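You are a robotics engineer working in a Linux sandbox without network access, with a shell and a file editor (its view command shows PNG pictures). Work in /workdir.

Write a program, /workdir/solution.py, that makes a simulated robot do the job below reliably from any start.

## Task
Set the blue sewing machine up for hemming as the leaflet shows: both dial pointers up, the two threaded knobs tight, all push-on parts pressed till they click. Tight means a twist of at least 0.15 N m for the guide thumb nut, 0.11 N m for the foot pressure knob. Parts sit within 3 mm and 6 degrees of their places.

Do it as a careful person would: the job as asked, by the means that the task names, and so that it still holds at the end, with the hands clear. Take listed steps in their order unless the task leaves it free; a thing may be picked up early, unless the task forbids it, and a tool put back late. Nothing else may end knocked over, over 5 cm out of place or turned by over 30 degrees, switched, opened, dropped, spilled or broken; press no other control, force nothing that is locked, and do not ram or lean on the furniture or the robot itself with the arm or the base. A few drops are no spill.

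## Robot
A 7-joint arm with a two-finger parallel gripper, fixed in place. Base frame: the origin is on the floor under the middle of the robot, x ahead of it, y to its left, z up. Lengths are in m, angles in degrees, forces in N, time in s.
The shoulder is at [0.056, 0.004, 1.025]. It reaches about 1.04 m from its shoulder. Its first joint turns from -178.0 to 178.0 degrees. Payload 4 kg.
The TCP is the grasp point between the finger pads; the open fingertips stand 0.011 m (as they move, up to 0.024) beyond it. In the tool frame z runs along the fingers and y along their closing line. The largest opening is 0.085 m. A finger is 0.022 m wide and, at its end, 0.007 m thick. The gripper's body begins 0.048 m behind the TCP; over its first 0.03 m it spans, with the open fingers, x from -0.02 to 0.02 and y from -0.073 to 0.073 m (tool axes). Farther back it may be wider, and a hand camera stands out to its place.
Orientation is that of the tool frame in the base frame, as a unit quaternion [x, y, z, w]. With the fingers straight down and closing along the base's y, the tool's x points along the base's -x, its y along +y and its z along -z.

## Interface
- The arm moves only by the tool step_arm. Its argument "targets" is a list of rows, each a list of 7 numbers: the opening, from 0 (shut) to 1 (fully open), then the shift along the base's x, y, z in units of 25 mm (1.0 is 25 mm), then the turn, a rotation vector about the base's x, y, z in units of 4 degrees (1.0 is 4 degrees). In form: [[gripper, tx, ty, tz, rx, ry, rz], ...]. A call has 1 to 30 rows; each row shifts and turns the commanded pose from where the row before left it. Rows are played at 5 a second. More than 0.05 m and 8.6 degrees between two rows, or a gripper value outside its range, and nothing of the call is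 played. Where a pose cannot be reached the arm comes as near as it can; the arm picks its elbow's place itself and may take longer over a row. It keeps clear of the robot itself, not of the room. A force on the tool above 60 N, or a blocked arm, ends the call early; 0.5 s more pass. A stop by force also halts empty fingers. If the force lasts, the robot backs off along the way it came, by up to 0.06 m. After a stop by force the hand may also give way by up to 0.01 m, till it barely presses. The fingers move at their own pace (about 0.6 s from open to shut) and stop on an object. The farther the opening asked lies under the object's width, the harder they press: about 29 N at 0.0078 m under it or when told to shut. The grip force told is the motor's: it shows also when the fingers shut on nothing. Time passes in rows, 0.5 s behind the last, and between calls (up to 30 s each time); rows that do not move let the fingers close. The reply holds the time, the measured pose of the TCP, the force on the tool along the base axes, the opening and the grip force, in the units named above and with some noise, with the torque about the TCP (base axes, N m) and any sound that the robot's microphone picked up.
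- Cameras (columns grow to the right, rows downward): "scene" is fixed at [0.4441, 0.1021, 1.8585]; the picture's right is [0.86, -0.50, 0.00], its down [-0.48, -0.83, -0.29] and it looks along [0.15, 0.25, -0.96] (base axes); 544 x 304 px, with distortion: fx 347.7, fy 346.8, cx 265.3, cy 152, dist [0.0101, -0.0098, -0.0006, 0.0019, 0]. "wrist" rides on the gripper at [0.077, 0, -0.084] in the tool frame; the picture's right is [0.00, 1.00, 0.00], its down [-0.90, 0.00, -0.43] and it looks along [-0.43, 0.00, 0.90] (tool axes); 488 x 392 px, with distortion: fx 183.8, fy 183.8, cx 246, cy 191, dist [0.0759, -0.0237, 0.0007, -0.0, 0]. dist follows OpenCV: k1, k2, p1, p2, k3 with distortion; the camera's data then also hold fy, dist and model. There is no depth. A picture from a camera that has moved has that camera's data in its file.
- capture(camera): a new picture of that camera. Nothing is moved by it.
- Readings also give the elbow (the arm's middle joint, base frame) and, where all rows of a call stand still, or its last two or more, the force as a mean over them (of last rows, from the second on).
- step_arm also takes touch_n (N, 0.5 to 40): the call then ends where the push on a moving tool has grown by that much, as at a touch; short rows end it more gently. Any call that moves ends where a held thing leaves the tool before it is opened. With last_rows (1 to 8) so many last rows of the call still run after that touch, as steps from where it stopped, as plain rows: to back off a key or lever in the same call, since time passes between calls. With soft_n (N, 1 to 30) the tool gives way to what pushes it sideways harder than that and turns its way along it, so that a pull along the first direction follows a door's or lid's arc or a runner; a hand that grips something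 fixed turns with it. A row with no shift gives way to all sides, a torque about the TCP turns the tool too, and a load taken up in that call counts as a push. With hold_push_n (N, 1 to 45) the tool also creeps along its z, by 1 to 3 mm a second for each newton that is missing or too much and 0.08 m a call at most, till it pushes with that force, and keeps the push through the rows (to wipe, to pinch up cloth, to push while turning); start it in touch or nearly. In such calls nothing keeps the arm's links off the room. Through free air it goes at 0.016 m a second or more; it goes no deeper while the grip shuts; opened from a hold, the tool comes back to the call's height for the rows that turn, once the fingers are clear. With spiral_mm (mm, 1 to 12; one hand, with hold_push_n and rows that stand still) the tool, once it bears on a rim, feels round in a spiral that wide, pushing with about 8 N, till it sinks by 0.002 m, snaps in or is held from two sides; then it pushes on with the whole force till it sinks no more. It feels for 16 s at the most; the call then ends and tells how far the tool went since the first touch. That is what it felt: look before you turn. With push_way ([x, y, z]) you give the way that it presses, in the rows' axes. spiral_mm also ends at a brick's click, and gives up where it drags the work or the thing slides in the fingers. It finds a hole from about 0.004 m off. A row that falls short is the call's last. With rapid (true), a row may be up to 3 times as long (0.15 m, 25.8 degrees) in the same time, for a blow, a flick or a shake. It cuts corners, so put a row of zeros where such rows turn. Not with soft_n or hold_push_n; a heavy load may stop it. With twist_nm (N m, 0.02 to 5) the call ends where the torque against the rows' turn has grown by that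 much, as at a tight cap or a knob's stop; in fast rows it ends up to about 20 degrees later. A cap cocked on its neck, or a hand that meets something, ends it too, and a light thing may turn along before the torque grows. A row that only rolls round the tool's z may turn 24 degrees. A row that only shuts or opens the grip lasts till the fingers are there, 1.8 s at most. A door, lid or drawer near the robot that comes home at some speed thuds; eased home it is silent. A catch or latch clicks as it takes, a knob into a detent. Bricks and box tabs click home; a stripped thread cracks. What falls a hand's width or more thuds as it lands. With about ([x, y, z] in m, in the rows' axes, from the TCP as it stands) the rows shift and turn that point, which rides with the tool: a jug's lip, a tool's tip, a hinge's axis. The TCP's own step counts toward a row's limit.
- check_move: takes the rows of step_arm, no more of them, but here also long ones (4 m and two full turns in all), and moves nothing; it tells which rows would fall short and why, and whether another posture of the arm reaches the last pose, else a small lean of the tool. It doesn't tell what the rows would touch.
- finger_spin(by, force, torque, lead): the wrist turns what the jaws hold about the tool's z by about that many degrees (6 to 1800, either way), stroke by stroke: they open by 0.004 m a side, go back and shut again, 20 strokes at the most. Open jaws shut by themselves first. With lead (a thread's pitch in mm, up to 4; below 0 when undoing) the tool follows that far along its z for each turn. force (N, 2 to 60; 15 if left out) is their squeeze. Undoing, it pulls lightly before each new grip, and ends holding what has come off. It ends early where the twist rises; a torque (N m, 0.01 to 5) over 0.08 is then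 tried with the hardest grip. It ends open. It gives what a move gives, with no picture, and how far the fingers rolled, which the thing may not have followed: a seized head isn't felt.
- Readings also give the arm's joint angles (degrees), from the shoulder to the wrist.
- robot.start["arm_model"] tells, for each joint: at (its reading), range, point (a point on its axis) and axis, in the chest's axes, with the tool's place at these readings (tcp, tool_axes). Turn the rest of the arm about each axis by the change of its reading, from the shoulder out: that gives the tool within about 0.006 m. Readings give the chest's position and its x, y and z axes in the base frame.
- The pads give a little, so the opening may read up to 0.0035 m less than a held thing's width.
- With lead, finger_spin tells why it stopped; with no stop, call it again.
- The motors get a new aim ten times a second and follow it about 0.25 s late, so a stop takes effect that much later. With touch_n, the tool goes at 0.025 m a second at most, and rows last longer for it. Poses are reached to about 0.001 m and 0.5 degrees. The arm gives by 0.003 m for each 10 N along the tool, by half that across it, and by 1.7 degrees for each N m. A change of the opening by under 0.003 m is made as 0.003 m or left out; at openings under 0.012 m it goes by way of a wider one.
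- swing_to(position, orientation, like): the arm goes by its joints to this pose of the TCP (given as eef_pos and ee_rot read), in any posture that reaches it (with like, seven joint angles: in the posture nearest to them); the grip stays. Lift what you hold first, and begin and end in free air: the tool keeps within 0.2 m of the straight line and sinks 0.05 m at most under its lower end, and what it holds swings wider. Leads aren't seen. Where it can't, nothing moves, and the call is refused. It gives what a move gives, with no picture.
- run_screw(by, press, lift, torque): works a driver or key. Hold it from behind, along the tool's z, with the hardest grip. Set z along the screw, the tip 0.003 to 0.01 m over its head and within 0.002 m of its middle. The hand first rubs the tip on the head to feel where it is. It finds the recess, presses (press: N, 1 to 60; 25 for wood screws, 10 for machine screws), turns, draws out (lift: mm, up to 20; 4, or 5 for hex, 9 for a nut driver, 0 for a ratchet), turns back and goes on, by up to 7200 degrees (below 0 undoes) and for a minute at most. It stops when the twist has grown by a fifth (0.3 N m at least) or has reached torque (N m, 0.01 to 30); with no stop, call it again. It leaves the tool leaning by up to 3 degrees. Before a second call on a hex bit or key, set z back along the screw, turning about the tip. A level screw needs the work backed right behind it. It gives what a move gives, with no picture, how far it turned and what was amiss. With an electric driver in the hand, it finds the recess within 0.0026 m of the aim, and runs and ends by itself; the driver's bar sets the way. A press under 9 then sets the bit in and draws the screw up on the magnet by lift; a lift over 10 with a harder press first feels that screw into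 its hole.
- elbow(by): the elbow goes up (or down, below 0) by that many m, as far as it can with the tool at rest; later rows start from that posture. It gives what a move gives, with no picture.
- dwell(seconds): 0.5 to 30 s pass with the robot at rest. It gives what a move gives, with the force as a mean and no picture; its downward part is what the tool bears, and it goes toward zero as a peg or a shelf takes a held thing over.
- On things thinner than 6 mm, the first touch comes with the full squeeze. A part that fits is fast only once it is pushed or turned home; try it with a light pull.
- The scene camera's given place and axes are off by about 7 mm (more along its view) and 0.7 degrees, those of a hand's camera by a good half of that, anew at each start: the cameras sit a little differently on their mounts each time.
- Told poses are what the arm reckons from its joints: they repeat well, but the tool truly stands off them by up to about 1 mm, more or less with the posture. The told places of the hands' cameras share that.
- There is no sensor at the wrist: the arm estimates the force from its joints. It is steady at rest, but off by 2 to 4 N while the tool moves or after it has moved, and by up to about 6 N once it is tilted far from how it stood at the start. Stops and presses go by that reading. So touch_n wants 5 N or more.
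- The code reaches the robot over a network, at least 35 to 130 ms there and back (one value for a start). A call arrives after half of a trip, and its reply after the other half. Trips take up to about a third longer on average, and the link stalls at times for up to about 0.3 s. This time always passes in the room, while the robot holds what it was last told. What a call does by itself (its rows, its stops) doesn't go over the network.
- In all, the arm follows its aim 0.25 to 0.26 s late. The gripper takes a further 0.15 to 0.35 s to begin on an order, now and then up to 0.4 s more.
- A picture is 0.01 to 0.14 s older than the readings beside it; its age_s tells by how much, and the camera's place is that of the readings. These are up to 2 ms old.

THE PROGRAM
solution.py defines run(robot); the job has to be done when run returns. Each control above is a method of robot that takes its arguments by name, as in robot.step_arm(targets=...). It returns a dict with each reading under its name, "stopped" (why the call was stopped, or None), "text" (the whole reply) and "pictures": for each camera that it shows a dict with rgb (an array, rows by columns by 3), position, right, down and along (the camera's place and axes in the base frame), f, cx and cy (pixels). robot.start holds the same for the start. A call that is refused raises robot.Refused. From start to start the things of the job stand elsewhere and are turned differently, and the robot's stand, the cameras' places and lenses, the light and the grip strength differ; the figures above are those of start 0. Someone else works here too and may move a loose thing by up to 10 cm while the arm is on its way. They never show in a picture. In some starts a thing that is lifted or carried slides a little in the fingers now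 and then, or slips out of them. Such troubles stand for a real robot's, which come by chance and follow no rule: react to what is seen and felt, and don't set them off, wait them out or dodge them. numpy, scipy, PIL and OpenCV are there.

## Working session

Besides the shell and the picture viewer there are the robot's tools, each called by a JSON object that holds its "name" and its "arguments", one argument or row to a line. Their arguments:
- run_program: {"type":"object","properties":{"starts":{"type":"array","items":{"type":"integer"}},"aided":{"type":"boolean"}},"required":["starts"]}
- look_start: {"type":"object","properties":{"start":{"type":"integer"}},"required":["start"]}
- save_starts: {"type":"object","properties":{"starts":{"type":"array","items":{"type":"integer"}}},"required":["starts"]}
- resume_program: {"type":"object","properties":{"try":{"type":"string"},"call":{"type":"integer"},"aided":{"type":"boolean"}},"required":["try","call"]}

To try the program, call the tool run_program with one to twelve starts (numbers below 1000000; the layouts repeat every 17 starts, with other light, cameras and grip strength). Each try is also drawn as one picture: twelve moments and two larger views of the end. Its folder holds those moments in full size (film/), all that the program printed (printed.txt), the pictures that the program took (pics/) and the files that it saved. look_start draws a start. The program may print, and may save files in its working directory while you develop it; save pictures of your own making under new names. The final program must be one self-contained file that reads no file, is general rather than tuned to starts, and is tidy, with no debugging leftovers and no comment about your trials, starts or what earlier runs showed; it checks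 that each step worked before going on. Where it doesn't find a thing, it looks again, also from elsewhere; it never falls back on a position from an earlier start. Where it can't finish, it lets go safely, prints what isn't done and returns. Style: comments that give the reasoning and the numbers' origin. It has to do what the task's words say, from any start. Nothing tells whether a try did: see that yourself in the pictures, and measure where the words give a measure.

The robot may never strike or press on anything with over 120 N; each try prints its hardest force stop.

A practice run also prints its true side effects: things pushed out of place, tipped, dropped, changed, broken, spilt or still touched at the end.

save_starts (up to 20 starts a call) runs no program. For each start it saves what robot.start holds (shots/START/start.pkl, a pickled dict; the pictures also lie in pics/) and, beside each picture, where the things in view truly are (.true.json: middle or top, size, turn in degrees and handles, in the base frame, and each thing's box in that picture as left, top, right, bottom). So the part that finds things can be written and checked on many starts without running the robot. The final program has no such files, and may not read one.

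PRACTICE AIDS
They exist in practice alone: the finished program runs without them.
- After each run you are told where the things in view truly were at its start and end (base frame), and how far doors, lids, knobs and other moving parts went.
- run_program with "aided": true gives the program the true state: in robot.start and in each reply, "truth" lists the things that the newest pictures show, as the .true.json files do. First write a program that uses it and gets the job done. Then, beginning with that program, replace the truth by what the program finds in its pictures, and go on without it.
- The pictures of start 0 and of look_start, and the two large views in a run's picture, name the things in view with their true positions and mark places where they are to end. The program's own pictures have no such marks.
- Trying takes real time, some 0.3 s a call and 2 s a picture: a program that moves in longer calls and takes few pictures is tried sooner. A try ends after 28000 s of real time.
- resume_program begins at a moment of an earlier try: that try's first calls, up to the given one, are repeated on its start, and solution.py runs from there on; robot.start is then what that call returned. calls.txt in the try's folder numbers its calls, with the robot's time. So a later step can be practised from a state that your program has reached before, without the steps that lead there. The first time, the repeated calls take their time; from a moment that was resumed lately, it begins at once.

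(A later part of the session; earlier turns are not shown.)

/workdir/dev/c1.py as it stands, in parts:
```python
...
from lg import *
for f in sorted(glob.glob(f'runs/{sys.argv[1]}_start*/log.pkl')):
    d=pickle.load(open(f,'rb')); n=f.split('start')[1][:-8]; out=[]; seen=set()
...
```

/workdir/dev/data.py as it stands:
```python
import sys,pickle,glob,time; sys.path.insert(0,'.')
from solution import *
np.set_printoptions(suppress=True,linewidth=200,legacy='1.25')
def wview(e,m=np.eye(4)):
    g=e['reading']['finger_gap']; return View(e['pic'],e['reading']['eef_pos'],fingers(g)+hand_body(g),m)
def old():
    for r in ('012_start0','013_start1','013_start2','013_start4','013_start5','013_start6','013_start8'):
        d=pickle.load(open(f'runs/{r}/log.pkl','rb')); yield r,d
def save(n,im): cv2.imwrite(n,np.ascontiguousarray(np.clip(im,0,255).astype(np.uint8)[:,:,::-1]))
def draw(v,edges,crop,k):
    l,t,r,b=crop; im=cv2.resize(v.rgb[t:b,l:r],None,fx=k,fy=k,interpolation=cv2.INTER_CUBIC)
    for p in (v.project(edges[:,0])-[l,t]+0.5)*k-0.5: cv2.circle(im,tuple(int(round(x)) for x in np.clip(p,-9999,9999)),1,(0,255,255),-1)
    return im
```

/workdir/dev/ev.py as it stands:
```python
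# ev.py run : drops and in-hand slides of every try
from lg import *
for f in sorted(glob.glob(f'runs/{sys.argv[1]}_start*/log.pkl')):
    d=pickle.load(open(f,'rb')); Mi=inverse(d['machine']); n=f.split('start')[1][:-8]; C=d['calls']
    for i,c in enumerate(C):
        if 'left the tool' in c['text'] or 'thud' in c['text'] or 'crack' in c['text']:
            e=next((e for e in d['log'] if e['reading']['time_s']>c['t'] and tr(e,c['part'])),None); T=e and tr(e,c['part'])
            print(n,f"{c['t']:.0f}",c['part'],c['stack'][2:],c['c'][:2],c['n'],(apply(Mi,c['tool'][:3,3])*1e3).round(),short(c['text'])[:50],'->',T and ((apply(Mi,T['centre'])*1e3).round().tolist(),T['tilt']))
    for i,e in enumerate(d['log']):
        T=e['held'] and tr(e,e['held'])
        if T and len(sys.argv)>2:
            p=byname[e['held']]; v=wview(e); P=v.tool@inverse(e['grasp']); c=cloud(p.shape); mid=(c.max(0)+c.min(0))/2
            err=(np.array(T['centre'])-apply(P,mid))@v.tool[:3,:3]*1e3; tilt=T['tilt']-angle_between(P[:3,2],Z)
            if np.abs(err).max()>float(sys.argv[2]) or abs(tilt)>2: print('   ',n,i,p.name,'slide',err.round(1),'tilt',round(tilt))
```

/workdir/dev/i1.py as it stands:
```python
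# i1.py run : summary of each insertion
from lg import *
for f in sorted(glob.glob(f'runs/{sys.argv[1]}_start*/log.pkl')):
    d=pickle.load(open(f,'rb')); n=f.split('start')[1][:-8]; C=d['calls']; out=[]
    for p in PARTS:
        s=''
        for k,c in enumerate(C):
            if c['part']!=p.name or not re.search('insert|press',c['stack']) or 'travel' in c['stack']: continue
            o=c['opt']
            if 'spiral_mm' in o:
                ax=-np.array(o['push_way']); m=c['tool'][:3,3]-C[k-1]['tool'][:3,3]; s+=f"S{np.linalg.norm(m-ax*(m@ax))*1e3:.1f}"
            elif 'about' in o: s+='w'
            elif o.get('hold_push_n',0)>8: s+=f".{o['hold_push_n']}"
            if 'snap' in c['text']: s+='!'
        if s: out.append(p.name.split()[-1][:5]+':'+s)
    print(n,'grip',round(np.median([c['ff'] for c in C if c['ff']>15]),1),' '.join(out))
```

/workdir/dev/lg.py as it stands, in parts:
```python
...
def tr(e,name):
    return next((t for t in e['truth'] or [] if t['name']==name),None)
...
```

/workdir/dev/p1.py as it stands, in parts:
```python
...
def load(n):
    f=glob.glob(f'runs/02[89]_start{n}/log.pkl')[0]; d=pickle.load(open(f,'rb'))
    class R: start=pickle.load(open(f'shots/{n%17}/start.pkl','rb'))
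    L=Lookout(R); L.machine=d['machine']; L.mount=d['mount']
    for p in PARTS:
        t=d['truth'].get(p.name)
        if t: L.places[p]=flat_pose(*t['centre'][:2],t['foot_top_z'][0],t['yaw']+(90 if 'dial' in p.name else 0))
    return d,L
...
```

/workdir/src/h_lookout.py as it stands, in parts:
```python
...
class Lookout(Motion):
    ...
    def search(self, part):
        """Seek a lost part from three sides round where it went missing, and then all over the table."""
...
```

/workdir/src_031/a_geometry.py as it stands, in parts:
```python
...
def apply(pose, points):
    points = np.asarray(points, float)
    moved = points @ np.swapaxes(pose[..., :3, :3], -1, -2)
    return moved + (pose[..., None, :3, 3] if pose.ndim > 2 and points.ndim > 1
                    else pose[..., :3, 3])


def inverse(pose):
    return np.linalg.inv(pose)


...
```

{"name": "run_program", "arguments": {
  "starts": [18,19,20,21,23,24,25,28,29,31,32,33],
  "aided": true
}}

```text
start 18: the program ran to its end; ended at 1708 s after 1003 calls; force stops 0; side effects: none; picture: runs/032_start18/film.png
truly, at the start (base frame, m): bobbin case middle [0.272, 0.641, 0.747], turned -111.0 degrees; wound bobbin middle [0.116, 0.405, 0.746], turned -151.0 degrees; hem guide middle [0.061, 0.329, 0.748], turned 165.0 degrees; top cover middle [0.288, 0.307, 0.746], turned -3.0 degrees; spool felt middle [0.12, 0.492, 0.754], turned -12.0 degrees; hemming thread spool middle [0.551, 0.577, 0.768], turned -22.0 degrees; bare steel bobbin middle [0.683, 0.282, 0.746], turned 56.0 degrees; bobbin cover middle [0.056, 0.506, 0.758], turned -12.0 degrees; guide thumb nut middle [0.454, 0.36, 0.745], turned -141.0 degrees; stitch dial middle [0.581, 0.459, 0.749], turned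 73.0 degrees; length dial middle [0.675, 0.444, 0.749], turned 116.0 degrees; small handwheel middle [0.583, 0.664, 0.751], turned -126.0 degrees; foot pressure knob middle [0.356, 0.376, 0.749], turned 166.0 degrees; thread guide post middle [0.064, 0.57, 0.766], turned -12.0 degrees; tension wheel middle [0.538, 0.385, 0.747], turned 67.0 degrees; spool pin middle [0.132, 0.556, 0.791], turned -12.0 degrees
truly, at the end (base frame, m): hem guide middle [0.321, 0.453, 0.803], turned 0.0 degrees; top cover middle [0.391, 0.535, 0.951], turned 0.0 degrees; hemming thread spool middle [0.415, 0.534, 0.993], turned -172.0 degrees; bare steel bobbin middle [0.48, 0.534, 0.964], turned 146.0 degrees; bobbin cover middle [0.25, 0.456, 0.797], turned -180.0 degrees; guide thumb nut middle [0.322, 0.454, 0.803], turned -130.0 degrees; stitch dial middle [0.468, 0.481, 0.906], turned 0.0 degrees; length dial middle [0.468, 0.481, 0.838], turned 0.0 degrees; small handwheel middle [0.518, 0.532, 0.906], turned -90.0 degrees; foot pressure knob middle [0.249, 0.532, 0.954], turned 107.0 degrees; thread guide post middle [0.3, 0.535, 0.966], turned -11.0 degrees; tension wheel middle [0.347, 0.535, 0.965], turned -23.0 degrees; spool cap middle [0.415, 0.535, 1.029], turned 128.0 degrees
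wound bobbin: it slipped out of the fingers
guide thumb nut: it is not seen in its place
SKIP guide thumb nut

start 19: the program ran to its end; ended at 1963 s after 1212 calls; force stops 0; side effects: none; picture: runs/032_start19/film.png
truly, at the start (base frame, m): bobbin case middle [0.676, -0.115, 0.747], turned 28.0 degrees; wound bobbin middle [0.265, -0.351, 0.746], turned 118.0 degrees; hem guide middle [0.536, -0.086, 0.748], turned -107.0 degrees; top cover middle [0.202, -0.288, 0.746], turned -133.0 degrees; spool felt middle [0.593, -0.306, 0.754], turned -113.0 degrees; hemming thread spool middle [0.288, -0.68, 0.768], turned -70.0 degrees; bare steel bobbin middle [0.191, -0.53, 0.746], turned -46.0 degrees; bobbin cover middle [0.619, -0.245, 0.758], turned -113.0 degrees; guide thumb nut middle [0.31, -0.15, 0.745], turned 120.0 degrees; stitch dial middle [0.279, -0.585, 0.749], turned -37.0 degrees; length dial middle [0.105, -0.58, 0.749], turned 4.0 degrees; small handwheel middle [0.483, -0.543, 0.751], turned -65.0 degrees; foot pressure knob middle [0.122, -0.492, 0.749], turned 117.0 degrees; thread guide post middle [0.681, -0.266, 0.766], turned -113.0 degrees; tension wheel middle [0.31, -0.296, 0.747], turned -70.0 degrees; spool pin middle [0.653, -0.331, 0.791], turned -113.0 degrees
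truly, at the end (base frame, m): hem guide middle [0.377, -0.335, 0.803], turned -136.0 degrees; top cover middle [0.385, -0.442, 0.951], turned -135.0 degrees; spool felt middle [0.368, -0.46, 0.963], turned -3.0 degrees; hemming thread spool middle [0.368, -0.459, 0.993], turned -69.0 degrees; bare steel bobbin middle [0.322, -0.506, 0.964], turned 134.0 degrees; bobbin cover middle [0.428, -0.287, 0.797], turned -134.0 degrees; guide thumb nut middle [0.376, -0.337, 0.803], turned 98.0 degrees; stitch dial middle [0.292, -0.459, 0.906], turned -135.0 degrees; length dial middle [0.292, -0.459, 0.838], turned -135.0 degrees; small handwheel middle [0.293, -0.53, 0.906], turned 135.0 degrees; thread guide post middle [0.433, -0.377, 0.965], turned -12.0 degrees; tension wheel middle [0.416, -0.422, 0.969], turned -83.0 degrees; spool cap middle [0.369, -0.459, 1.029], turned -117.0 degrees
bobbin case: it slipped out of the fingers
guide thumb nut: it slipped out of the fingers
small handwheel: it slipped out of the fingers
small handwheel: it slipped out of the fingers
top cover: it is not seen in its place
SKIP top cover
foot pressure knob: it slipped out of the fingers
foot pressure knob: it was not where it had been seen
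foot pressure knob: it was not where it had been seen
SKIP foot pressure knob
thread guide post: it is not seen in its place
thread guide post: it was not where it had been seen
SKIP thread guide post
tension wheel: it is not seen in its place
SKIP tension wheel

start 20: the program ran to its end; ended at 1754 s after 993 calls; force stops 0; side effects: none; picture: runs/032_start20/film.png
truly, at the start (base frame, m): bobbin case middle [0.31, 0.59, 0.747], turned 103.0 degrees; wound bobbin middle [0.671, 0.384, 0.746], turned -95.0 degrees; hem guide middle [0.247, 0.33, 0.748], turned -177.0 degrees; top cover middle [0.442, 0.152, 0.746], turned -45.0 degrees; spool felt middle [0.396, 0.41, 0.754], turned -25.0 degrees; hemming thread spool middle [0.576, 0.067, 0.768], turned -87.0 degrees; bare steel bobbin middle [0.584, 0.001, 0.746], turned 144.0 degrees; bobbin cover middle [0.336, 0.438, 0.758], turned -25.0 degrees; guide thumb nut middle [0.402, 0.103, 0.745], turned -134.0 degrees; stitch dial middle [0.85, 0.134, 0.749], turned 105.0 degrees; length dial middle [0.693, 0.025, 0.749], turned -65.0 degrees; small handwheel middle [0.803, 0.308, 0.751], turned 106.0 degrees; foot pressure knob middle [0.375, 0.288, 0.749], turned -31.0 degrees; thread guide post middle [0.359, 0.499, 0.766], turned -25.0 degrees; tension wheel middle [0.735, 0.071, 0.747], turned -157.0 degrees; spool pin middle [0.423, 0.469, 0.791], turned -25.0 degrees
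truly, at the end (base frame, m): hem guide middle [0.512, 0.271, 0.803], turned -45.0 degrees; top cover middle [0.619, 0.279, 0.951], turned -45.0 degrees; spool felt middle [0.636, 0.261, 0.963], turned 55.0 degrees; hemming thread spool middle [0.636, 0.261, 0.993], turned 124.0 degrees; bare steel bobbin middle [0.682, 0.215, 0.964], turned -36.0 degrees; bobbin cover middle [0.464, 0.322, 0.797], turned 135.0 degrees; guide thumb nut middle [0.513, 0.27, 0.803], turned 90.0 degrees; stitch dial middle [0.635, 0.186, 0.906], turned -45.0 degrees; length dial middle [0.635, 0.186, 0.838], turned -45.0 degrees; small handwheel middle [0.707, 0.187, 0.906], turned 45.0 degrees; foot pressure knob middle [0.517, 0.377, 0.954], turned -76.0 degrees; thread guide post middle [0.555, 0.343, 0.966], turned -25.0 degrees; tension wheel middle [0.588, 0.31, 0.965], turned 128.0 degrees; spool cap middle [0.636, 0.261, 1.029], turned 70.0 degrees
guide thumb nut: the hand was stopped as it turned
guide thumb nut: the hand was stopped as it turned
guide thumb nut: the hand was stopped as it turned
guide thumb nut: the hand was stopped as it turned
guide thumb nut: the hand was stopped as it turned
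guide thumb nut: the hand was stopped as it turned
guide thumb nut: the hand was stopped as it turned
FAILED guide thumb nut
spool felt: it slipped out of the fingers

start 21: the program ran to its end; ended at 1683 s after 1020 calls; force stops 0; side effects: none; picture: runs/032_start21/film.png
truly, at the start (base frame, m): bobbin case middle [0.357, 0.036, 0.747], turned -74.0 degrees; wound bobbin middle [0.705, 0.085, 0.746], turned 3.0 degrees; hem guide middle [0.372, -0.049, 0.748], turned 32.0 degrees; top cover middle [0.37, -0.305, 0.746], turned -90.0 degrees; spool felt middle [0.618, -0.098, 0.754], turned -111.0 degrees; hemming thread spool middle [0.406, -0.552, 0.768], turned 69.0 degrees; bare steel bobbin middle [0.31, -0.557, 0.746], turned 123.0 degrees; bobbin cover middle [0.642, -0.036, 0.758], turned -111.0 degrees; guide thumb nut middle [0.537, 0.075, 0.745], turned 44.0 degrees; stitch dial middle [0.49, -0.549, 0.749], turned 83.0 degrees; length dial middle [0.57, -0.58, 0.749], turned 73.0 degrees; small handwheel middle [0.703, -0.485, 0.751], turned 142.0 degrees; foot pressure knob middle [0.431, -0.336, 0.749], turned -24.0 degrees; thread guide post middle [0.704, -0.055, 0.766], turned -111.0 degrees; tension wheel middle [0.383, -0.456, 0.747], turned 70.0 degrees; spool pin middle [0.68, -0.12, 0.791], turned -111.0 degrees
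truly, at the end (base frame, m): hem guide middle [0.504, -0.27, 0.803], turned -90.0 degrees; top cover middle [0.586, -0.341, 0.951], turned -90.0 degrees; spool felt middle [0.586, -0.364, 0.963], turned 69.0 degrees; hemming thread spool middle [0.586, -0.365, 0.993], turned -165.0 degrees; bare steel bobbin middle [0.585, -0.43, 0.964], turned -117.0 degrees; bobbin cover middle [0.506, -0.2, 0.797], turned -90.0 degrees; guide thumb nut middle [0.504, -0.272, 0.803], turned 119.0 degrees; stitch dial middle [0.531, -0.417, 0.906], turned -90.0 degrees; length dial middle [0.531, -0.417, 0.838], turned -90.0 degrees; small handwheel middle [0.582, -0.468, 0.906], turned -180.0 degrees; foot pressure knob middle [0.582, -0.199, 0.954], turned 65.0 degrees; thread guide post middle [0.585, -0.25, 0.966], turned -112.0 degrees; tension wheel middle [0.585, -0.297, 0.965], turned 86.0 degrees; spool cap middle [0.587, -0.364, 1.029], turned 147.0 degrees
guide thumb nut: it is not seen in its place
SKIP guide thumb nut
hemming thread spool: it is not seen in its place
SKIP hemming thread spool

start 23: the program ran to its end; ended at 1704 s after 970 calls; force stops 0; side effects: none; picture: runs/032_start23/film.png
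truly, at the start (base frame, m): bobbin case middle [0.274, 0.448, 0.747], turned 118.0 degrees; wound bobbin middle [0.681, 0.261, 0.746], turned -21.0 degrees; hem guide middle [0.431, 0.646, 0.748], turned 38.0 degrees; top cover middle [0.31, 0.237, 0.746], turned 80.0 degrees; spool felt middle [0.495, 0.468, 0.754], turned -108.0 degrees; hemming thread spool middle [0.69, 0.042, 0.768], turned 95.0 degrees; bare steel bobbin middle [0.587, 0.006, 0.746], turned -147.0 degrees; bobbin cover middle [0.515, 0.531, 0.758], turned -108.0 degrees; guide thumb nut middle [0.639, 0.342, 0.745], turned 153.0 degrees; stitch dial middle [0.486, 0.014, 0.749], turned 146.0 degrees; length dial middle [0.352, 0.029, 0.749], turned -136.0 degrees; small handwheel middle [0.437, -0.071, 0.751], turned -43.0 degrees; foot pressure knob middle [0.339, -0.036, 0.749], turned 170.0 degrees; thread guide post middle [0.578, 0.516, 0.766], turned -108.0 degrees; tension wheel middle [0.389, 0.148, 0.747], turned 107.0 degrees; spool pin middle [0.557, 0.449, 0.791], turned -108.0 degrees
truly, at the end (base frame, m): hem guide middle [0.454, 0.28, 0.803], turned -89.0 degrees; top cover middle [0.535, 0.209, 0.951], turned -90.0 degrees; hemming thread spool middle [0.535, 0.186, 0.993], turned -56.0 degrees; bare steel bobbin middle [0.535, 0.121, 0.964], turned 63.0 degrees; bobbin cover middle [0.456, 0.35, 0.797], turned -90.0 degrees; guide thumb nut middle [0.454, 0.278, 0.803], turned -14.0 degrees; stitch dial middle [0.481, 0.133, 0.906], turned -90.0 degrees; length dial middle [0.481, 0.133, 0.838], turned -90.0 degrees; small handwheel middle [0.532, 0.082, 0.906], turned -180.0 degrees; foot pressure knob middle [0.532, 0.351, 0.954], turned -87.0 degrees; thread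 guide post middle [0.535, 0.3, 0.966], turned -108.0 degrees; tension wheel middle [0.535, 0.253, 0.965], turned 16.0 degrees; spool cap middle [0.535, 0.186, 1.029], turned 48.0 degrees; leaflet middle [0.884, 0.31, 1.043], turned -90.0 degrees
wound bobbin: it is not seen in its place
SKIP wound bobbin
stitch dial: it was not where it had been seen

start 24: the program ran to its end; ended at 1597 s after 978 calls; force stops 0; side effects: none; picture: runs/032_start24/film.png
truly, at the start (base frame, m): bobbin case middle [0.484, 0.52, 0.747], turned 119.0 degrees; wound bobbin middle [0.162, 0.487, 0.746], turned 167.0 degrees; hem guide middle [0.203, 0.309, 0.748], turned 153.0 degrees; top cover middle [0.406, 0.183, 0.746], turned -45.0 degrees; spool felt middle [0.309, 0.464, 0.754], turned -38.0 degrees; hemming thread spool middle [0.71, 0.284, 0.768], turned 80.0 degrees; bare steel bobbin middle [0.493, 0.019, 0.746], turned -33.0 degrees; bobbin cover middle [0.257, 0.505, 0.758], turned -38.0 degrees; guide thumb nut middle [0.165, 0.565, 0.745], turned 51.0 degrees; stitch dial middle [0.63, 0.393, 0.749], turned 70.0 degrees; length dial middle [0.673, 0.202, 0.749], turned 150.0 degrees; small handwheel middle [0.532, 0.075, 0.751], turned 38.0 degrees; foot pressure knob middle [0.61, 0.023, 0.749], turned -5.0 degrees; thread guide post middle [0.293, 0.559, 0.766], turned -38.0 degrees; tension wheel middle [0.608, 0.156, 0.747], turned 153.0 degrees; spool pin middle [0.348, 0.516, 0.791], turned -38.0 degrees
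truly, at the end (base frame, m): hem guide middle [0.407, 0.307, 0.803], turned -46.0 degrees; top cover middle [0.513, 0.314, 0.951], turned -45.0 degrees; spool felt middle [0.531, 0.298, 0.963], turned 97.0 degrees; hemming thread spool middle [0.531, 0.297, 0.993], turned 79.0 degrees; bare steel bobbin middle [0.576, 0.251, 0.964], turned -32.0 degrees; bobbin cover middle [0.358, 0.358, 0.797], turned 135.0 degrees; guide thumb nut middle [0.407, 0.305, 0.803], turned 51.0 degrees; stitch dial middle [0.529, 0.222, 0.906], turned -45.0 degrees; length dial middle [0.529, 0.222, 0.838], turned -45.0 degrees; small handwheel middle [0.601, 0.222, 0.906], turned -135.0 degrees; foot pressure knob middle [0.411, 0.412, 0.954], turned -5.0 degrees; thread guide post middle [0.449, 0.378, 0.966], turned -38.0 degrees; tension wheel middle [0.482, 0.345, 0.965], turned 48.0 degrees; spool cap middle [0.531, 0.297, 1.029], turned -161.0 degrees
guide thumb nut: it slipped out of the fingers
guide thumb nut: it is not seen in its place
SKIP guide thumb nut

start 25: the program ran to its end; ended at 1684 s after 1012 calls; force stops 0; side effects: none; picture: runs/032_start25/film.png
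truly, at the start (base frame, m): bobbin case middle [0.381, -0.681, 0.747], turned 180.0 degrees; wound bobbin middle [0.462, -0.387, 0.746], turned 131.0 degrees; hem guide middle [0.63, -0.437, 0.748], turned 10.0 degrees; top cover middle [0.245, -0.32, 0.746], turned -180.0 degrees; spool felt middle [0.465, -0.472, 0.754], turned -174.0 degrees; hemming thread spool middle [-0.017, -0.566, 0.768], turned -101.0 degrees; bare steel bobbin middle [0.037, -0.281, 0.746], turned -10.0 degrees; bobbin cover middle [0.53, -0.465, 0.758], turned -174.0 degrees; guide thumb nut middle [0.472, -0.24, 0.745], turned -114.0 degrees; stitch dial middle [0.066, -0.469, 0.749], turned -95.0 degrees; length dial middle [0.095, -0.657, 0.749], turned 30.0 degrees; small handwheel middle [-0.01, -0.49, 0.751], turned -103.0 degrees; foot pressure knob middle [0.038, -0.374, 0.749], turned -53.0 degrees; thread guide post middle [0.542, -0.529, 0.766], turned -174.0 degrees; tension wheel middle [0.26, -0.379, 0.747], turned -38.0 degrees; spool cap middle [0.199, -0.382, 0.747], turned 2.0 degrees
truly, at the end (base frame, m): hem guide middle [0.28, -0.454, 0.803], turned -180.0 degrees; top cover middle [0.209, -0.535, 0.951], turned 180.0 degrees; hemming thread spool middle [0.185, -0.536, 0.993], turned 140.0 degrees; bare steel bobbin middle [0.12, -0.535, 0.964], turned 96.0 degrees; bobbin cover middle [0.35, -0.456, 0.797], turned 180.0 degrees; guide thumb nut middle [0.278, -0.454, 0.803], turned -58.0 degrees; stitch dial middle [0.133, -0.481, 0.906], turned -180.0 degrees; length dial middle [0.132, -0.481, 0.838], turned 180.0 degrees; small handwheel middle [0.082, -0.532, 0.906], turned 90.0 degrees; foot pressure knob middle [0.351, -0.532, 0.954], turned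 -9.0 degrees; thread guide post middle [0.3, -0.535, 0.966], turned -170.0 degrees; tension wheel middle [0.253, -0.535, 0.965], turned -112.0 degrees; spool cap middle [0.185, -0.536, 1.029], turned 93.0 degrees
guide thumb nut: it is not seen in its place
SKIP guide thumb nut
stitch dial: the fingers met something above it

start 28: the program ran to its end; ended at 1764 s after 1088 calls; force stops 0; side effects: none; picture: runs/032_start28/film.png
truly, at the start (base frame, m): bobbin case middle [0.502, 0.185, 0.747], turned 24.0 degrees; wound bobbin middle [0.542, 0.479, 0.746], turned -17.0 degrees; hem guide middle [0.239, 0.44, 0.748], turned 74.0 degrees; top cover middle [0.448, 0.119, 0.746], turned -41.0 degrees; spool felt middle [0.419, 0.448, 0.754], turned -46.0 degrees; hemming thread spool middle [0.708, 0.406, 0.768], turned 116.0 degrees; bare steel bobbin middle [0.803, 0.08, 0.746], turned -129.0 degrees; bobbin cover middle [0.373, 0.496, 0.758], turned -46.0 degrees; guide thumb nut middle [0.152, 0.362, 0.745], turned -32.0 degrees; stitch dial middle [0.698, -0.006, 0.749], turned -147.0 degrees; length dial middle [0.647, -0.067, 0.749], turned -76.0 degrees; small handwheel middle [0.676, 0.102, 0.751], turned -47.0 degrees; foot pressure knob middle [0.568, 0.104, 0.749], turned 47.0 degrees; thread guide post middle [0.416, 0.544, 0.766], turned -46.0 degrees; tension wheel middle [0.56, 0.008, 0.747], turned 48.0 degrees; spool pin middle [0.465, 0.494, 0.791], turned -46.0 degrees
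truly, at the end (base frame, m): hem guide middle [0.513, 0.271, 0.803], turned -47.0 degrees; top cover middle [0.619, 0.278, 0.951], turned -45.0 degrees; hemming thread spool middle [0.636, 0.262, 0.99], turned 101.0 degrees; bare steel bobbin middle [0.683, 0.216, 0.964], turned -146.0 degrees; bobbin cover middle [0.464, 0.322, 0.797], turned -45.0 degrees; guide thumb nut middle [0.513, 0.27, 0.803], turned 67.0 degrees; stitch dial middle [0.635, 0.186, 0.906], turned -45.0 degrees; length dial middle [0.635, 0.186, 0.838], turned -45.0 degrees; small handwheel middle [0.707, 0.187, 0.906], turned -135.0 degrees; foot pressure knob middle [0.517, 0.377, 0.954], turned 123.0 degrees; thread guide post middle [0.555, 0.343, 0.966], turned -46.0 degrees; tension wheel middle [0.588, 0.31, 0.965], turned 73.0 degrees; spool pin middle [0.424, 0.54, 0.764], turned -165.0 degrees; spool cap middle [0.637, 0.262, 1.025], turned 13.0 degrees
guide thumb nut: it is not seen in its place
SKIP guide thumb nut
stitch dial: it slipped out of the fingers
spool pin: it slipped out of the fingers
SKIP spool pin
spool cap: no click was heard
spool cap: it is not seen in its place
SKIP spool cap

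start 29: the program ran to its end; ended at 1593 s after 920 calls; force stops 0; side effects: none; picture: runs/032_start29/film.png
truly, at the start (base frame, m): bobbin case middle [0.512, 0.524, 0.747], turned -163.0 degrees; wound bobbin middle [0.386, 0.307, 0.746], turned 92.0 degrees; hem guide middle [0.349, 0.405, 0.748], turned 92.0 degrees; top cover middle [0.348, 0.115, 0.746], turned -99.0 degrees; spool felt middle [0.574, 0.354, 0.754], turned -91.0 degrees; hemming thread spool middle [0.639, 0.176, 0.768], turned 81.0 degrees; bare steel bobbin middle [0.434, -0.144, 0.746], turned -4.0 degrees; bobbin cover middle [0.576, 0.42, 0.758], turned -91.0 degrees; guide thumb nut middle [0.468, 0.342, 0.745], turned 85.0 degrees; stitch dial middle [0.717, -0.101, 0.749], turned 57.0 degrees; length dial middle [0.346, -0.157, 0.749], turned 55.0 degrees; small handwheel middle [0.53, -0.081, 0.751], turned -56.0 degrees; foot pressure knob middle [0.338, 0.263, 0.749], turned -175.0 degrees; thread guide post middle [0.641, 0.424, 0.766], turned -91.0 degrees; tension wheel middle [0.408, -0.071, 0.747], turned 113.0 degrees; spool pin middle [0.639, 0.354, 0.791], turned -91.0 degrees
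truly, at the end (base frame, m): hem guide middle [0.454, 0.18, 0.803], turned -90.0 degrees; top cover middle [0.535, 0.11, 0.951], turned -90.0 degrees; spool felt middle [0.535, 0.085, 0.963], turned 34.0 degrees; hemming thread spool middle [0.536, 0.085, 0.993], turned 146.0 degrees; bare steel bobbin middle [0.535, 0.02, 0.964], turned -4.0 degrees; bobbin cover middle [0.456, 0.25, 0.797], turned -90.0 degrees; guide thumb nut middle [0.454, 0.178, 0.803], turned 128.0 degrees; stitch dial middle [0.481, 0.033, 0.906], turned -90.0 degrees; length dial middle [0.481, 0.033, 0.838], turned -90.0 degrees; foot pressure knob middle [0.532, 0.251, 0.954], turned -10.0 degrees; thread guide post middle [0.535, 0.2, 0.966], turned -92.0 degrees; tension wheel middle [0.535, 0.153, 0.965], turned -22.0 degrees; spool cap middle [0.536, 0.085, 1.029], turned 63.0 degrees
hem guide: it slipped out of the fingers
top cover: it slipped out of the fingers

start 31: the program ran to its end; ended at 1779 s after 1042 calls; force stops 0; side effects: none; picture: runs/032_start31/film.png
truly, at the start (base frame, m): bobbin case middle [0.321, -0.377, 0.747], turned -8.0 degrees; wound bobbin middle [0.31, -0.306, 0.746], turned 146.0 degrees; hem guide middle [0.26, -0.179, 0.748], turned -2.0 degrees; top cover middle [0.249, -0.342, 0.746], turned -88.0 degrees; spool felt middle [0.336, -0.072, 0.754], turned -92.0 degrees; hemming thread spool middle [0.585, -0.551, 0.768], turned 54.0 degrees; bare steel bobbin middle [0.288, -0.617, 0.746], turned -103.0 degrees; bobbin cover middle [0.338, -0.006, 0.758], turned -92.0 degrees; guide thumb nut middle [0.338, -0.179, 0.745], turned -174.0 degrees; stitch dial middle [0.643, -0.328, 0.749], turned 85.0 degrees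; length dial middle [0.37, -0.488, 0.749], turned 112.0 degrees; small handwheel middle [0.282, -0.546, 0.751], turned -86.0 degrees; foot pressure knob middle [0.576, -0.439, 0.749], turned -135.0 degrees; thread guide post middle [0.403, -0.003, 0.766], turned -92.0 degrees; tension wheel middle [0.5, -0.5, 0.747], turned -165.0 degrees; spool pin middle [0.401, -0.073, 0.791], turned -92.0 degrees
truly, at the end (base frame, m): hem guide middle [0.404, -0.27, 0.803], turned -90.0 degrees; top cover middle [0.485, -0.341, 0.951], turned -90.0 degrees; spool felt middle [0.485, -0.365, 0.963], turned 178.0 degrees; hemming thread spool middle [0.486, -0.365, 0.993], turned -5.0 degrees; bare steel bobbin middle [0.485, -0.429, 0.964], turned -164.0 degrees; bobbin cover middle [0.406, -0.2, 0.797], turned 90.0 degrees; guide thumb nut middle [0.404, -0.272, 0.803], turned 150.0 degrees; stitch dial middle [0.431, -0.417, 0.906], turned -90.0 degrees; length dial middle [0.431, -0.417, 0.838], turned -90.0 degrees; small handwheel middle [0.482, -0.468, 0.906], turned 0.0 degrees; foot pressure knob middle [0.482, -0.199, 0.954], turned 89.0 degrees; thread guide post middle [0.485, -0.25, 0.966], turned 118.0 degrees; tension wheel middle [0.485, -0.297, 0.965], turned -176.0 degrees; spool cap middle [0.485, -0.365, 1.029], turned 131.0 degrees; leaflet middle [0.827, -0.241, 1.043], turned -89.0 degrees
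stitch dial: it slipped out of the fingers
tension wheel: it slipped out of the fingers
hemming thread spool: it is not seen in its place
SKIP hemming thread spool

start 32: the program ran to its end; ended at 1780 s after 1047 calls; force stops 0; side effects: none; picture: runs/032_start32/film.png
truly, at the start (base frame, m): bobbin case middle [0.442, 0.425, 0.747], turned 28.0 degrees; hem guide middle [0.37, 0.276, 0.748], turned -149.0 degrees; top cover middle [0.339, 0.053, 0.746], turned -79.0 degrees; spool felt middle [0.5, 0.257, 0.754], turned -88.0 degrees; hemming thread spool middle [0.662, -0.096, 0.768], turned -177.0 degrees; bare steel bobbin middle [0.46, -0.278, 0.746], turned 109.0 degrees; bobbin cover middle [0.497, 0.323, 0.758], turned -88.0 degrees; guide thumb nut middle [0.361, -0.183, 0.745], turned 24.0 degrees; stitch dial middle [0.729, -0.112, 0.749], turned 155.0 degrees; length dial middle [0.429, -0.193, 0.749], turned 0.0 degrees; small handwheel middle [0.516, -0.216, 0.751], turned -102.0 degrees; foot pressure knob middle [0.31, -0.252, 0.749], turned 82.0 degrees; thread guide post middle [0.562, 0.331, 0.766], turned -88.0 degrees; tension wheel middle [0.361, -0.13, 0.747], turned -49.0 degrees; spool pin middle [0.565, 0.261, 0.791], turned -88.0 degrees; spool cap middle [0.671, -0.017, 0.747], turned 112.0 degrees
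truly, at the end (base frame, m): hem guide middle [0.454, 0.08, 0.803], turned -90.0 degrees; top cover middle [0.535, 0.009, 0.951], turned -90.0 degrees; hemming thread spool middle [0.535, -0.016, 0.993], turned -176.0 degrees; bare steel bobbin middle [0.535, -0.08, 0.964], turned 109.0 degrees; bobbin cover middle [0.456, 0.15, 0.797], turned 90.0 degrees; guide thumb nut middle [0.454, 0.078, 0.803], turned -98.0 degrees; stitch dial middle [0.481, -0.068, 0.906], turned -90.0 degrees; length dial middle [0.481, -0.068, 0.838], turned -90.0 degrees; small handwheel middle [0.532, -0.118, 0.906], turned -180.0 degrees; foot pressure knob middle [0.532, 0.151, 0.954], turned 81.0 degrees; tension wheel middle [0.535, 0.053, 0.965], turned -138.0 degrees; spool cap middle [0.535, -0.016, 1.029], turned 111.0 degrees; leaflet middle [0.884, 0.11, 1.043], turned -90.0 degrees
guide thumb nut: it slipped out of the fingers
guide thumb nut: it slipped out of the fingers
thread guide post: it slipped out of the fingers
SKIP thread guide post

start 33: the program ran to its end; ended at 1796 s after 1050 calls; force stops 0; side effects: none; picture: runs/032_start33/film.png
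truly, at the start (base frame, m): bobbin case middle [0.565, 0.425, 0.747], turned -134.0 degrees; wound bobbin middle [0.221, 0.43, 0.746], turned -20.0 degrees; hem guide middle [0.187, 0.314, 0.748], turned 143.0 degrees; top cover middle [0.392, 0.183, 0.746], turned -53.0 degrees; spool felt middle [0.382, 0.401, 0.754], turned -48.0 degrees; hemming thread spool middle [0.486, 0.065, 0.768], turned 14.0 degrees; bare steel bobbin middle [0.608, 0.058, 0.746], turned 100.0 degrees; bobbin cover middle [0.338, 0.45, 0.758], turned -48.0 degrees; guide thumb nut middle [0.239, 0.249, 0.745], turned 67.0 degrees; stitch dial middle [0.65, 0.337, 0.749], turned -179.0 degrees; length dial middle [0.755, 0.272, 0.749], turned 105.0 degrees; small handwheel middle [0.846, 0.148, 0.751], turned -49.0 degrees; foot pressure knob middle [0.682, 0.081, 0.749], turned 7.0 degrees; thread guide post middle [0.383, 0.497, 0.766], turned -48.0 degrees; tension wheel middle [0.686, -0.043, 0.747], turned 154.0 degrees; spool pin middle [0.429, 0.445, 0.791], turned -48.0 degrees
truly, at the end (base frame, m): hem guide middle [0.477, 0.236, 0.803], turned -44.0 degrees; top cover middle [0.584, 0.243, 0.951], turned -45.0 degrees; hemming thread spool middle [0.6, 0.226, 0.993], turned -136.0 degrees; bare steel bobbin middle [0.647, 0.18, 0.964], turned -79.0 degrees; bobbin cover middle [0.429, 0.287, 0.797], turned 135.0 degrees; guide thumb nut middle [0.478, 0.235, 0.805], turned -95.0 degrees; stitch dial middle [0.6, 0.151, 0.906], turned -45.0 degrees; length dial middle [0.6, 0.151, 0.838], turned -45.0 degrees; small handwheel middle [0.672, 0.151, 0.906], turned -135.0 degrees; foot pressure knob middle [0.482, 0.342, 0.954], turned -99.0 degrees; thread guide post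 middle [0.52, 0.308, 0.966], turned -49.0 degrees; tension wheel middle [0.553, 0.274, 0.965], turned 168.0 degrees; spool cap middle [0.601, 0.226, 1.029], turned 152.0 degrees
wound bobbin: it slipped out of the fingers
SKIP wound bobbin
spool felt: it slipped out of the fingers
spool cap: it slipped out of the fingers
```

```bash
cd /workdir && export OMP_NUM_THREADS=1 OPENBLAS_NUM_THREADS=1; python3 dev/ev.py 032 | cut -c1-170 | sed 's/: the held thing left the tool//; s/: the held thing left the.*->/ ->/'; python3 dev/i1.py 032; python3 - <<'E'
import pickle,glob
for f in sorted(glob.glob('runs/032_start*/log.pkl')):
    d=pickle.load(open(f,'rb')); print(f[14:16],[l.split('HEIGHT')[1].split()[2][:3]+l[l.index('['):] for l in d['lines'] if 'HEIGHT' in l], sum('REFUSED' in l for l in d['lines']))
E
```

```text
18 205 wound bobbin insert/bring/travel sw 0 [-245. -154.  135.] heard: thud stopped -> ([-252.0, -158.0, 6.0], 0)
19 410 guide thumb nut insert/bring/travel sw 0 [-102. -155.  125.] stopped -> ([-114.0, -162.0, 5.0], 0)
19 920 small handwheel pick st 3 [ -5. 139.  81.] stop 3 -> ([-8.0, 138.0, 11.0], 0)
19 978 small handwheel insert/bring/travel st 13 [-11. 136. 268.] heard: thud stop 8 -> ([-8.0, 137.0, 11.0], 0)
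19 1220 foot pressure knob insert/bring/travel sw 0 [ 78. -51. 307.] heard: thud stopped -> ([86.0, -480.0, -685.0], 180)
19 1222 foot pressure knob insert/bring/travel st 1 [ 88. -55. 308.] heard: thud, thud -> ([86.0, -480.0, -685.0], 180)
20 620 guide thumb nut screw/wind st 12 [-66. -90.  95.] stop 6 -> ([-71.0, -79.0, 63.0], 0)
20 664 guide thumb nut screw/wind st 12 [-68. -89.  96.] stop 5 -> ([-71.0, -79.0, 63.0], 0)
20 679 guide thumb nut screw/wind st 1 [-63. -85.  95.] stop 1 -> ([-71.0, -79.0, 63.0], 0)
20 697 guide thumb nut screw/wind st 12 [-64. -88.  95.] stop 3 -> ([-71.0, -79.0, 63.0], 0)
20 719 guide thumb nut screw/wind st 12 [-64. -87.  95.] stop 3 -> ([-71.0, -79.0, 63.0], 0)
20 741 guide thumb nut screw/wind st 12 [-64. -88.  95.] stop 3 -> ([-71.0, -79.0, 63.0], 0)
20 764 guide thumb nut screw/wind st 12 [-64. -88.  95.] stop 3 -> ([-71.0, -79.0, 63.0], 0)
20 786 guide thumb nut screw/wind st 1 [-61. -86.  95.] stop 1 -> ([-71.0, -79.0, 63.0], 0)
20 805 guide thumb nut screw/wind st 12 [-64. -88.  95.] stop 2 -> ([-71.0, -79.0, 63.0], 0)
20 1565 spool felt pick st 3 [-256.  -62.   81.] stop 3 -> ([-257.0, -74.0, 14.0], 0)
28 1428 spool pin insert/bring/travel sw 0 [-263.   39.  128.] stopped -> ([-324.0, 47.0, 24.0], 95)
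29 875 top cover pick st 3 [  21. -192.   78.] stop 3 -> ([-5.0, -186.0, 6.0], 0)
31 1373 tension wheel insert/bring/travel st 10 [249. -11. 156.] heard: thud stop 5 -> ([248.0, 3.0, 7.0], 0)
32 386 guide thumb nut pick st 3 [ 270. -172.   85.] stop 3 -> ([258.0, -175.0, 5.0], 0)
32 1412 thread guide post insert/bring/travel st 2 [-324.   27.  159.] stop 2 -> ([-367.0, -11.0, 8.0], 90)
33 225 wound bobbin insert st 10 [-136.  -83.   84.] the tool went since the first touch: [0.0022, -0.0 -> ([-143.0, -78.0, 46.0], 11)
33 1561 spool felt pick st 3 [-259.  -28.   80.] stop 3 -> ([-252.0, -32.0, 14.0], 0)
18 grip 36.6 bobbi:S4.1 cover:.12.20! guide:S2.3 dial:.12.20.27! dial:.12.20.27! handw:.12.20! cover:wwwww.9 post:S2.0! wheel:.12! bobbi:.16.26 pin:.12.20! felt:.9.16.26 spool:.16.26 cap:.12!
19 grip 35.6 case:S0.6 cover:S1.7! guide:S0.7wwwww.9 dial:.12.20! dial:.12.20.27! handw:.12.20! cover:wwwww.9 post:S3.7.12.20.27.32 wheel:S5.4.12.20.27.32 bobbi:.16.26 pin:.12.20! felt:.9.16.26 spool:.16.26 cap:.12!
20 grip 31.5 cover:.12.20! dial:.12.20! dial:.12.20! handw:.12.20! cover:wwwww.9 post:.12.20! wheel:S3.5! bobbi:.16.26 pin:.12.20! felt:.16.26 spool:.16.26 cap:.12!
21 grip 37.6 cover:S1.4! dial:.12.20! dial:.12.20.27! handw:.12.20! cover:wwwww.9 post:.12.20! wheel:.12! bobbi:.16.26 pin:.12.20! felt:.16.26 spool:.16.26 cap:.12!
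23 grip 31.6 cover:.12.20! guide:S2.8 dial:.12.20! dial:.12! handw:.12.20.27! cover:wwwww.9 knob:S0.1 post:.12.20! wheel:.12! bobbi:.16.26 pin:.12.20! felt:.9.16.26 spool:.16.26 cap:.12!
24 grip 31.6 cover:S1.8! guide:S1.4 dial:.12.20! dial:.12.20! handw:.12.20.27! post:.12.20! wheel:.12! bobbi:.16.26 pin:.12.20! felt:.16.26 spool:.16.26 cap:.12.20!
25 grip 30.6 cover:.12.20! dial:.12.20! dial:S1.3! handw:.12.20! cover:wwwww.9 post:S9.6.12.20.27.32.20! wheel:.12! bobbi:.16.26 pin:.12.20! felt:.16.26 spool:.16.26 cap:.12!
28 grip 37.6 cover:S0.9.12.20! guide:S2.3 dial:.12.20.27! dial:.12.20.27! handw:.12.20.27! post:.12.20! wheel:.12! bobbi:.16.26 felt:.16.26 spool:.16.26 cap:.12.20.27.32.20.32
29 grip 34.5 cover:.12.20! dial:.12.20! dial:.12.20.27! handw:.12.20.27! post:.12.20! wheel:.12! bobbi:.16.26 pin:.12.20! felt:.9.16.26 spool:.9.16.26 cap:.12!
31 grip 38.6 cover:S1.3! guide:S2.5 dial:.12.20.27! dial:.12.20.27! handw:.12.20! cover:wwwww.9 post:S0.4! wheel:.12! bobbi:.16.26 pin:.12.20! felt:.16.26 spool:.16.26 cap:.12!
32 grip 38.6 cover:.12.20! dial:.12.20! dial:.12.20! handw:.12.20! cover:wwwww.9 wheel:S4.5! bobbi:.16.26 pin:.12.20! felt:.16.26 spool:.16.26 cap:!
33 grip 34.6 case:S4.1 bobbi:S3.8 cover:S2.8! guide:S1.4wwwww.9 dial:S3.2! dial:.12.20! handw:S1.7! cover:wwwww post:.12.20! wheel:.12! bobbi:.16.26 pin:.12.20! felt:.16.26 spool:.16.26 cap:.12!
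18 ['nut[-0.3 -0.4]', 'kno[-0.4 -0.5]'] 6
19 ['nut[-0.3 -0.3]'] 2
20 ['kno[-1.  -1.2]'] 4
21 ['nut[-0.2 -0.2]', 'kno[-0.2 -0.3]'] 3
23 ['nut[0.3 0.4]', 'kno[1.  0.8]'] 1
24 ['nut[-0.3 -0.4]', 'kno[-0.3 -0.3]'] 4
25 ['nut[-0.7 -0.6]', 'kno[-0.3 -0.6]'] 1
28 ['nut[-0.2 -0.2]', 'kno[-0.3 -0.4]'] 2
29 ['nut[-0.1 -0.4]', 'kno[-0.1 -0.2]'] 2
31 ['nut[-0.3 -0.8]', 'nut[-0.8 -0.5]', 'kno[-0.2 -0.3]'] 0
32 ['nut[-1.  -0.8]', 'kno[-0.8 -0.6]'] 3
33 ['nut[1.3 0.2]', 'nut[ 0.2 -0.3]', 'kno[-1.6 -1.5]'] 1
```

```bash
cd /workdir && export OMP_NUM_THREADS=1 OPENBLAS_NUM_THREADS=1; cat > dev/tb.py <<'E'
# tb.py run [regex] : troubles with the calls before them and the next true pose
from lg import *
for f in sorted(glob.glob(f'runs/{sys.argv[1]}_start*/log.pkl')):
    d=pickle.load(open(f,'rb')); Mi=inverse(d['machine']); n=f.split('start')[1][:-8]; C=d['calls']
    for l in d['lines']:
        if 'TROUBLE' not in l or not re.search(sys.argv[2] if len(sys.argv)>2 else '',l): continue
        t=float(l.split()[0]); i=max(k for k,c in enumerate(C) if c['t']<=t+0.51); i-='slipped' in l; c=C[i]
        e=next((e for e in d['log'] if e['reading']['time_s']>=c['t']-0.01 and tr(e,c['part'])),None); T=e and tr(e,c['part'])
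        print(n,l.replace('TROUBLE ','')[:58],'|',c['stack'][2:][-22:],c['c'][:2],c['n'],(apply(Mi,c['tool'][:3,3])*1e3).round().astype(int),f"g{C[i-1]['gap']*1e3:.1f}>{c['gap']*1e3:.1f}",'L'*('left the' in c['text'])+'T'*('thud' in c['text']),'->',T and ((apply(Mi,T['centre'])*1e3).round().astype(int).tolist(),T['tilt']))
E
python3 dev/tb.py 032 'slipped|above|not where'
```

```text
18 206 wound bobbin it slipped out of the fingers | insert/bring/travel sw 0 [-245 -154  135] g19.8>0.0 LT -> ([-252, -158, 6], 0)
19 153 bobbin case it slipped out of the fingers | pick st 3 [-445  -30   89] g0.0>0.0  -> ([-450, -115, 7], 0)
19 411 guide thumb nut it slipped out of the fingers | insert/bring/travel sw 0 [-102 -155  125] g22.3>0.0 L -> ([-114, -162, 5], 0)
19 922 small handwheel it slipped out of the fingers | pick st 3 [ -5 139  81] g54.5>34.3 L -> ([-8, 138, 11], 0)
19 980 small handwheel it slipped out of the fingers | insert/bring/travel st 13 [-11 136 268] g54.5>0.0 LT -> ([-8, 137, 11], 0)
19 1222 foot pressure knob it slipped out of the fingers | insert/bring/travel sw 0 [ 78 -51 307] g25.2>0.0 LT -> ([86, -480, -685], 180)
19 1266 foot pressure knob it was not where it had been seen | pick dw 0 [123  72  86] g35.5>35.5  -> ([86, -480, -685], 180)
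19 1311 foot pressure knob it was not where it had been seen | pick dw 0 [224 135  87] g35.5>35.5  -> ([86, -480, -685], 180)
19 1495 thread guide post it was not where it had been seen | pick dw 0 [-216   19  112] g25.7>25.7  -> ([-74, 0, 225], 90)
20 1567 spool felt it slipped out of the fingers | pick st 3 [-256  -62   81] g0.0>0.0 L -> ([-257, -74, 14], 0)
23 863 stitch dial it was not where it had been seen | pick dw 0 [198 -44  83] g52.8>52.8  -> ([177, -119, 9], 0)
24 348 guide thumb nut it slipped out of the fingers | pick st 3 [-430  -69   85] g0.0>0.0  -> ([-437, 23, 5], 0)
25 867 stitch dial the fingers met something above it | make_way/pick st 3 [147 -67  41] g53.2>53.6  -> ([152, -104, 9], 0)
28 833 stitch dial it slipped out of the fingers | pick st 3 [ 254 -150   84] g0.0>0.0  -> ([178, -172, 9], 0)
28 1430 spool pin it slipped out of the fingers | insert/bring/travel sw 0 [-263   39  128] g6.4>0.0 L -> ([-324, 47, 24], 95)
29 299 hem guide it slipped out of the fingers | pick st 3 [-257 -179   87] g0.0>0.0  -> ([-337, -98, 8], 0)
29 876 top cover it slipped out of the fingers | pick st 3 [  21 -192   78] g55.9>9.5 L -> ([-5, -186, 6], 0)
31 760 stitch dial it slipped out of the fingers | pick st 3 [-16 155  84] g0.0>0.0  -> ([34, 223, 9], 0)
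31 1374 tension wheel it slipped out of the fingers | insert/bring/travel st 10 [249 -11 156] g23.2>0.0 LT -> ([248, 3, 7], 0)
32 347 guide thumb nut it slipped out of the fingers | pick st 3 [ 194 -177   85] g0.0>0.0  -> ([265, -167, 5], 0)
32 387 guide thumb nut it slipped out of the fingers | pick st 3 [ 270 -172   85] g22.4>0.0 L -> ([258, -175, 5], 0)
32 1413 thread guide post it slipped out of the fingers | insert/bring/travel st 2 [-324   27  159] g15.7>0.0 L -> ([-367, -11, 8], 90)
33 226 wound bobbin it slipped out of the fingers | insert st 10 [-136  -83   84] g20.0>0.0 L -> ([-143, -78, 46], 11)
33 1562 spool felt it slipped out of the fingers | pick st 3 [-259  -28   80] g0.0>0.0 L -> ([-252, -32, 14], 0)
33 1729 spool cap it slipped out of the fingers | pick st 3 [ 200 -175   84] g0.0>0.0  -> None
```

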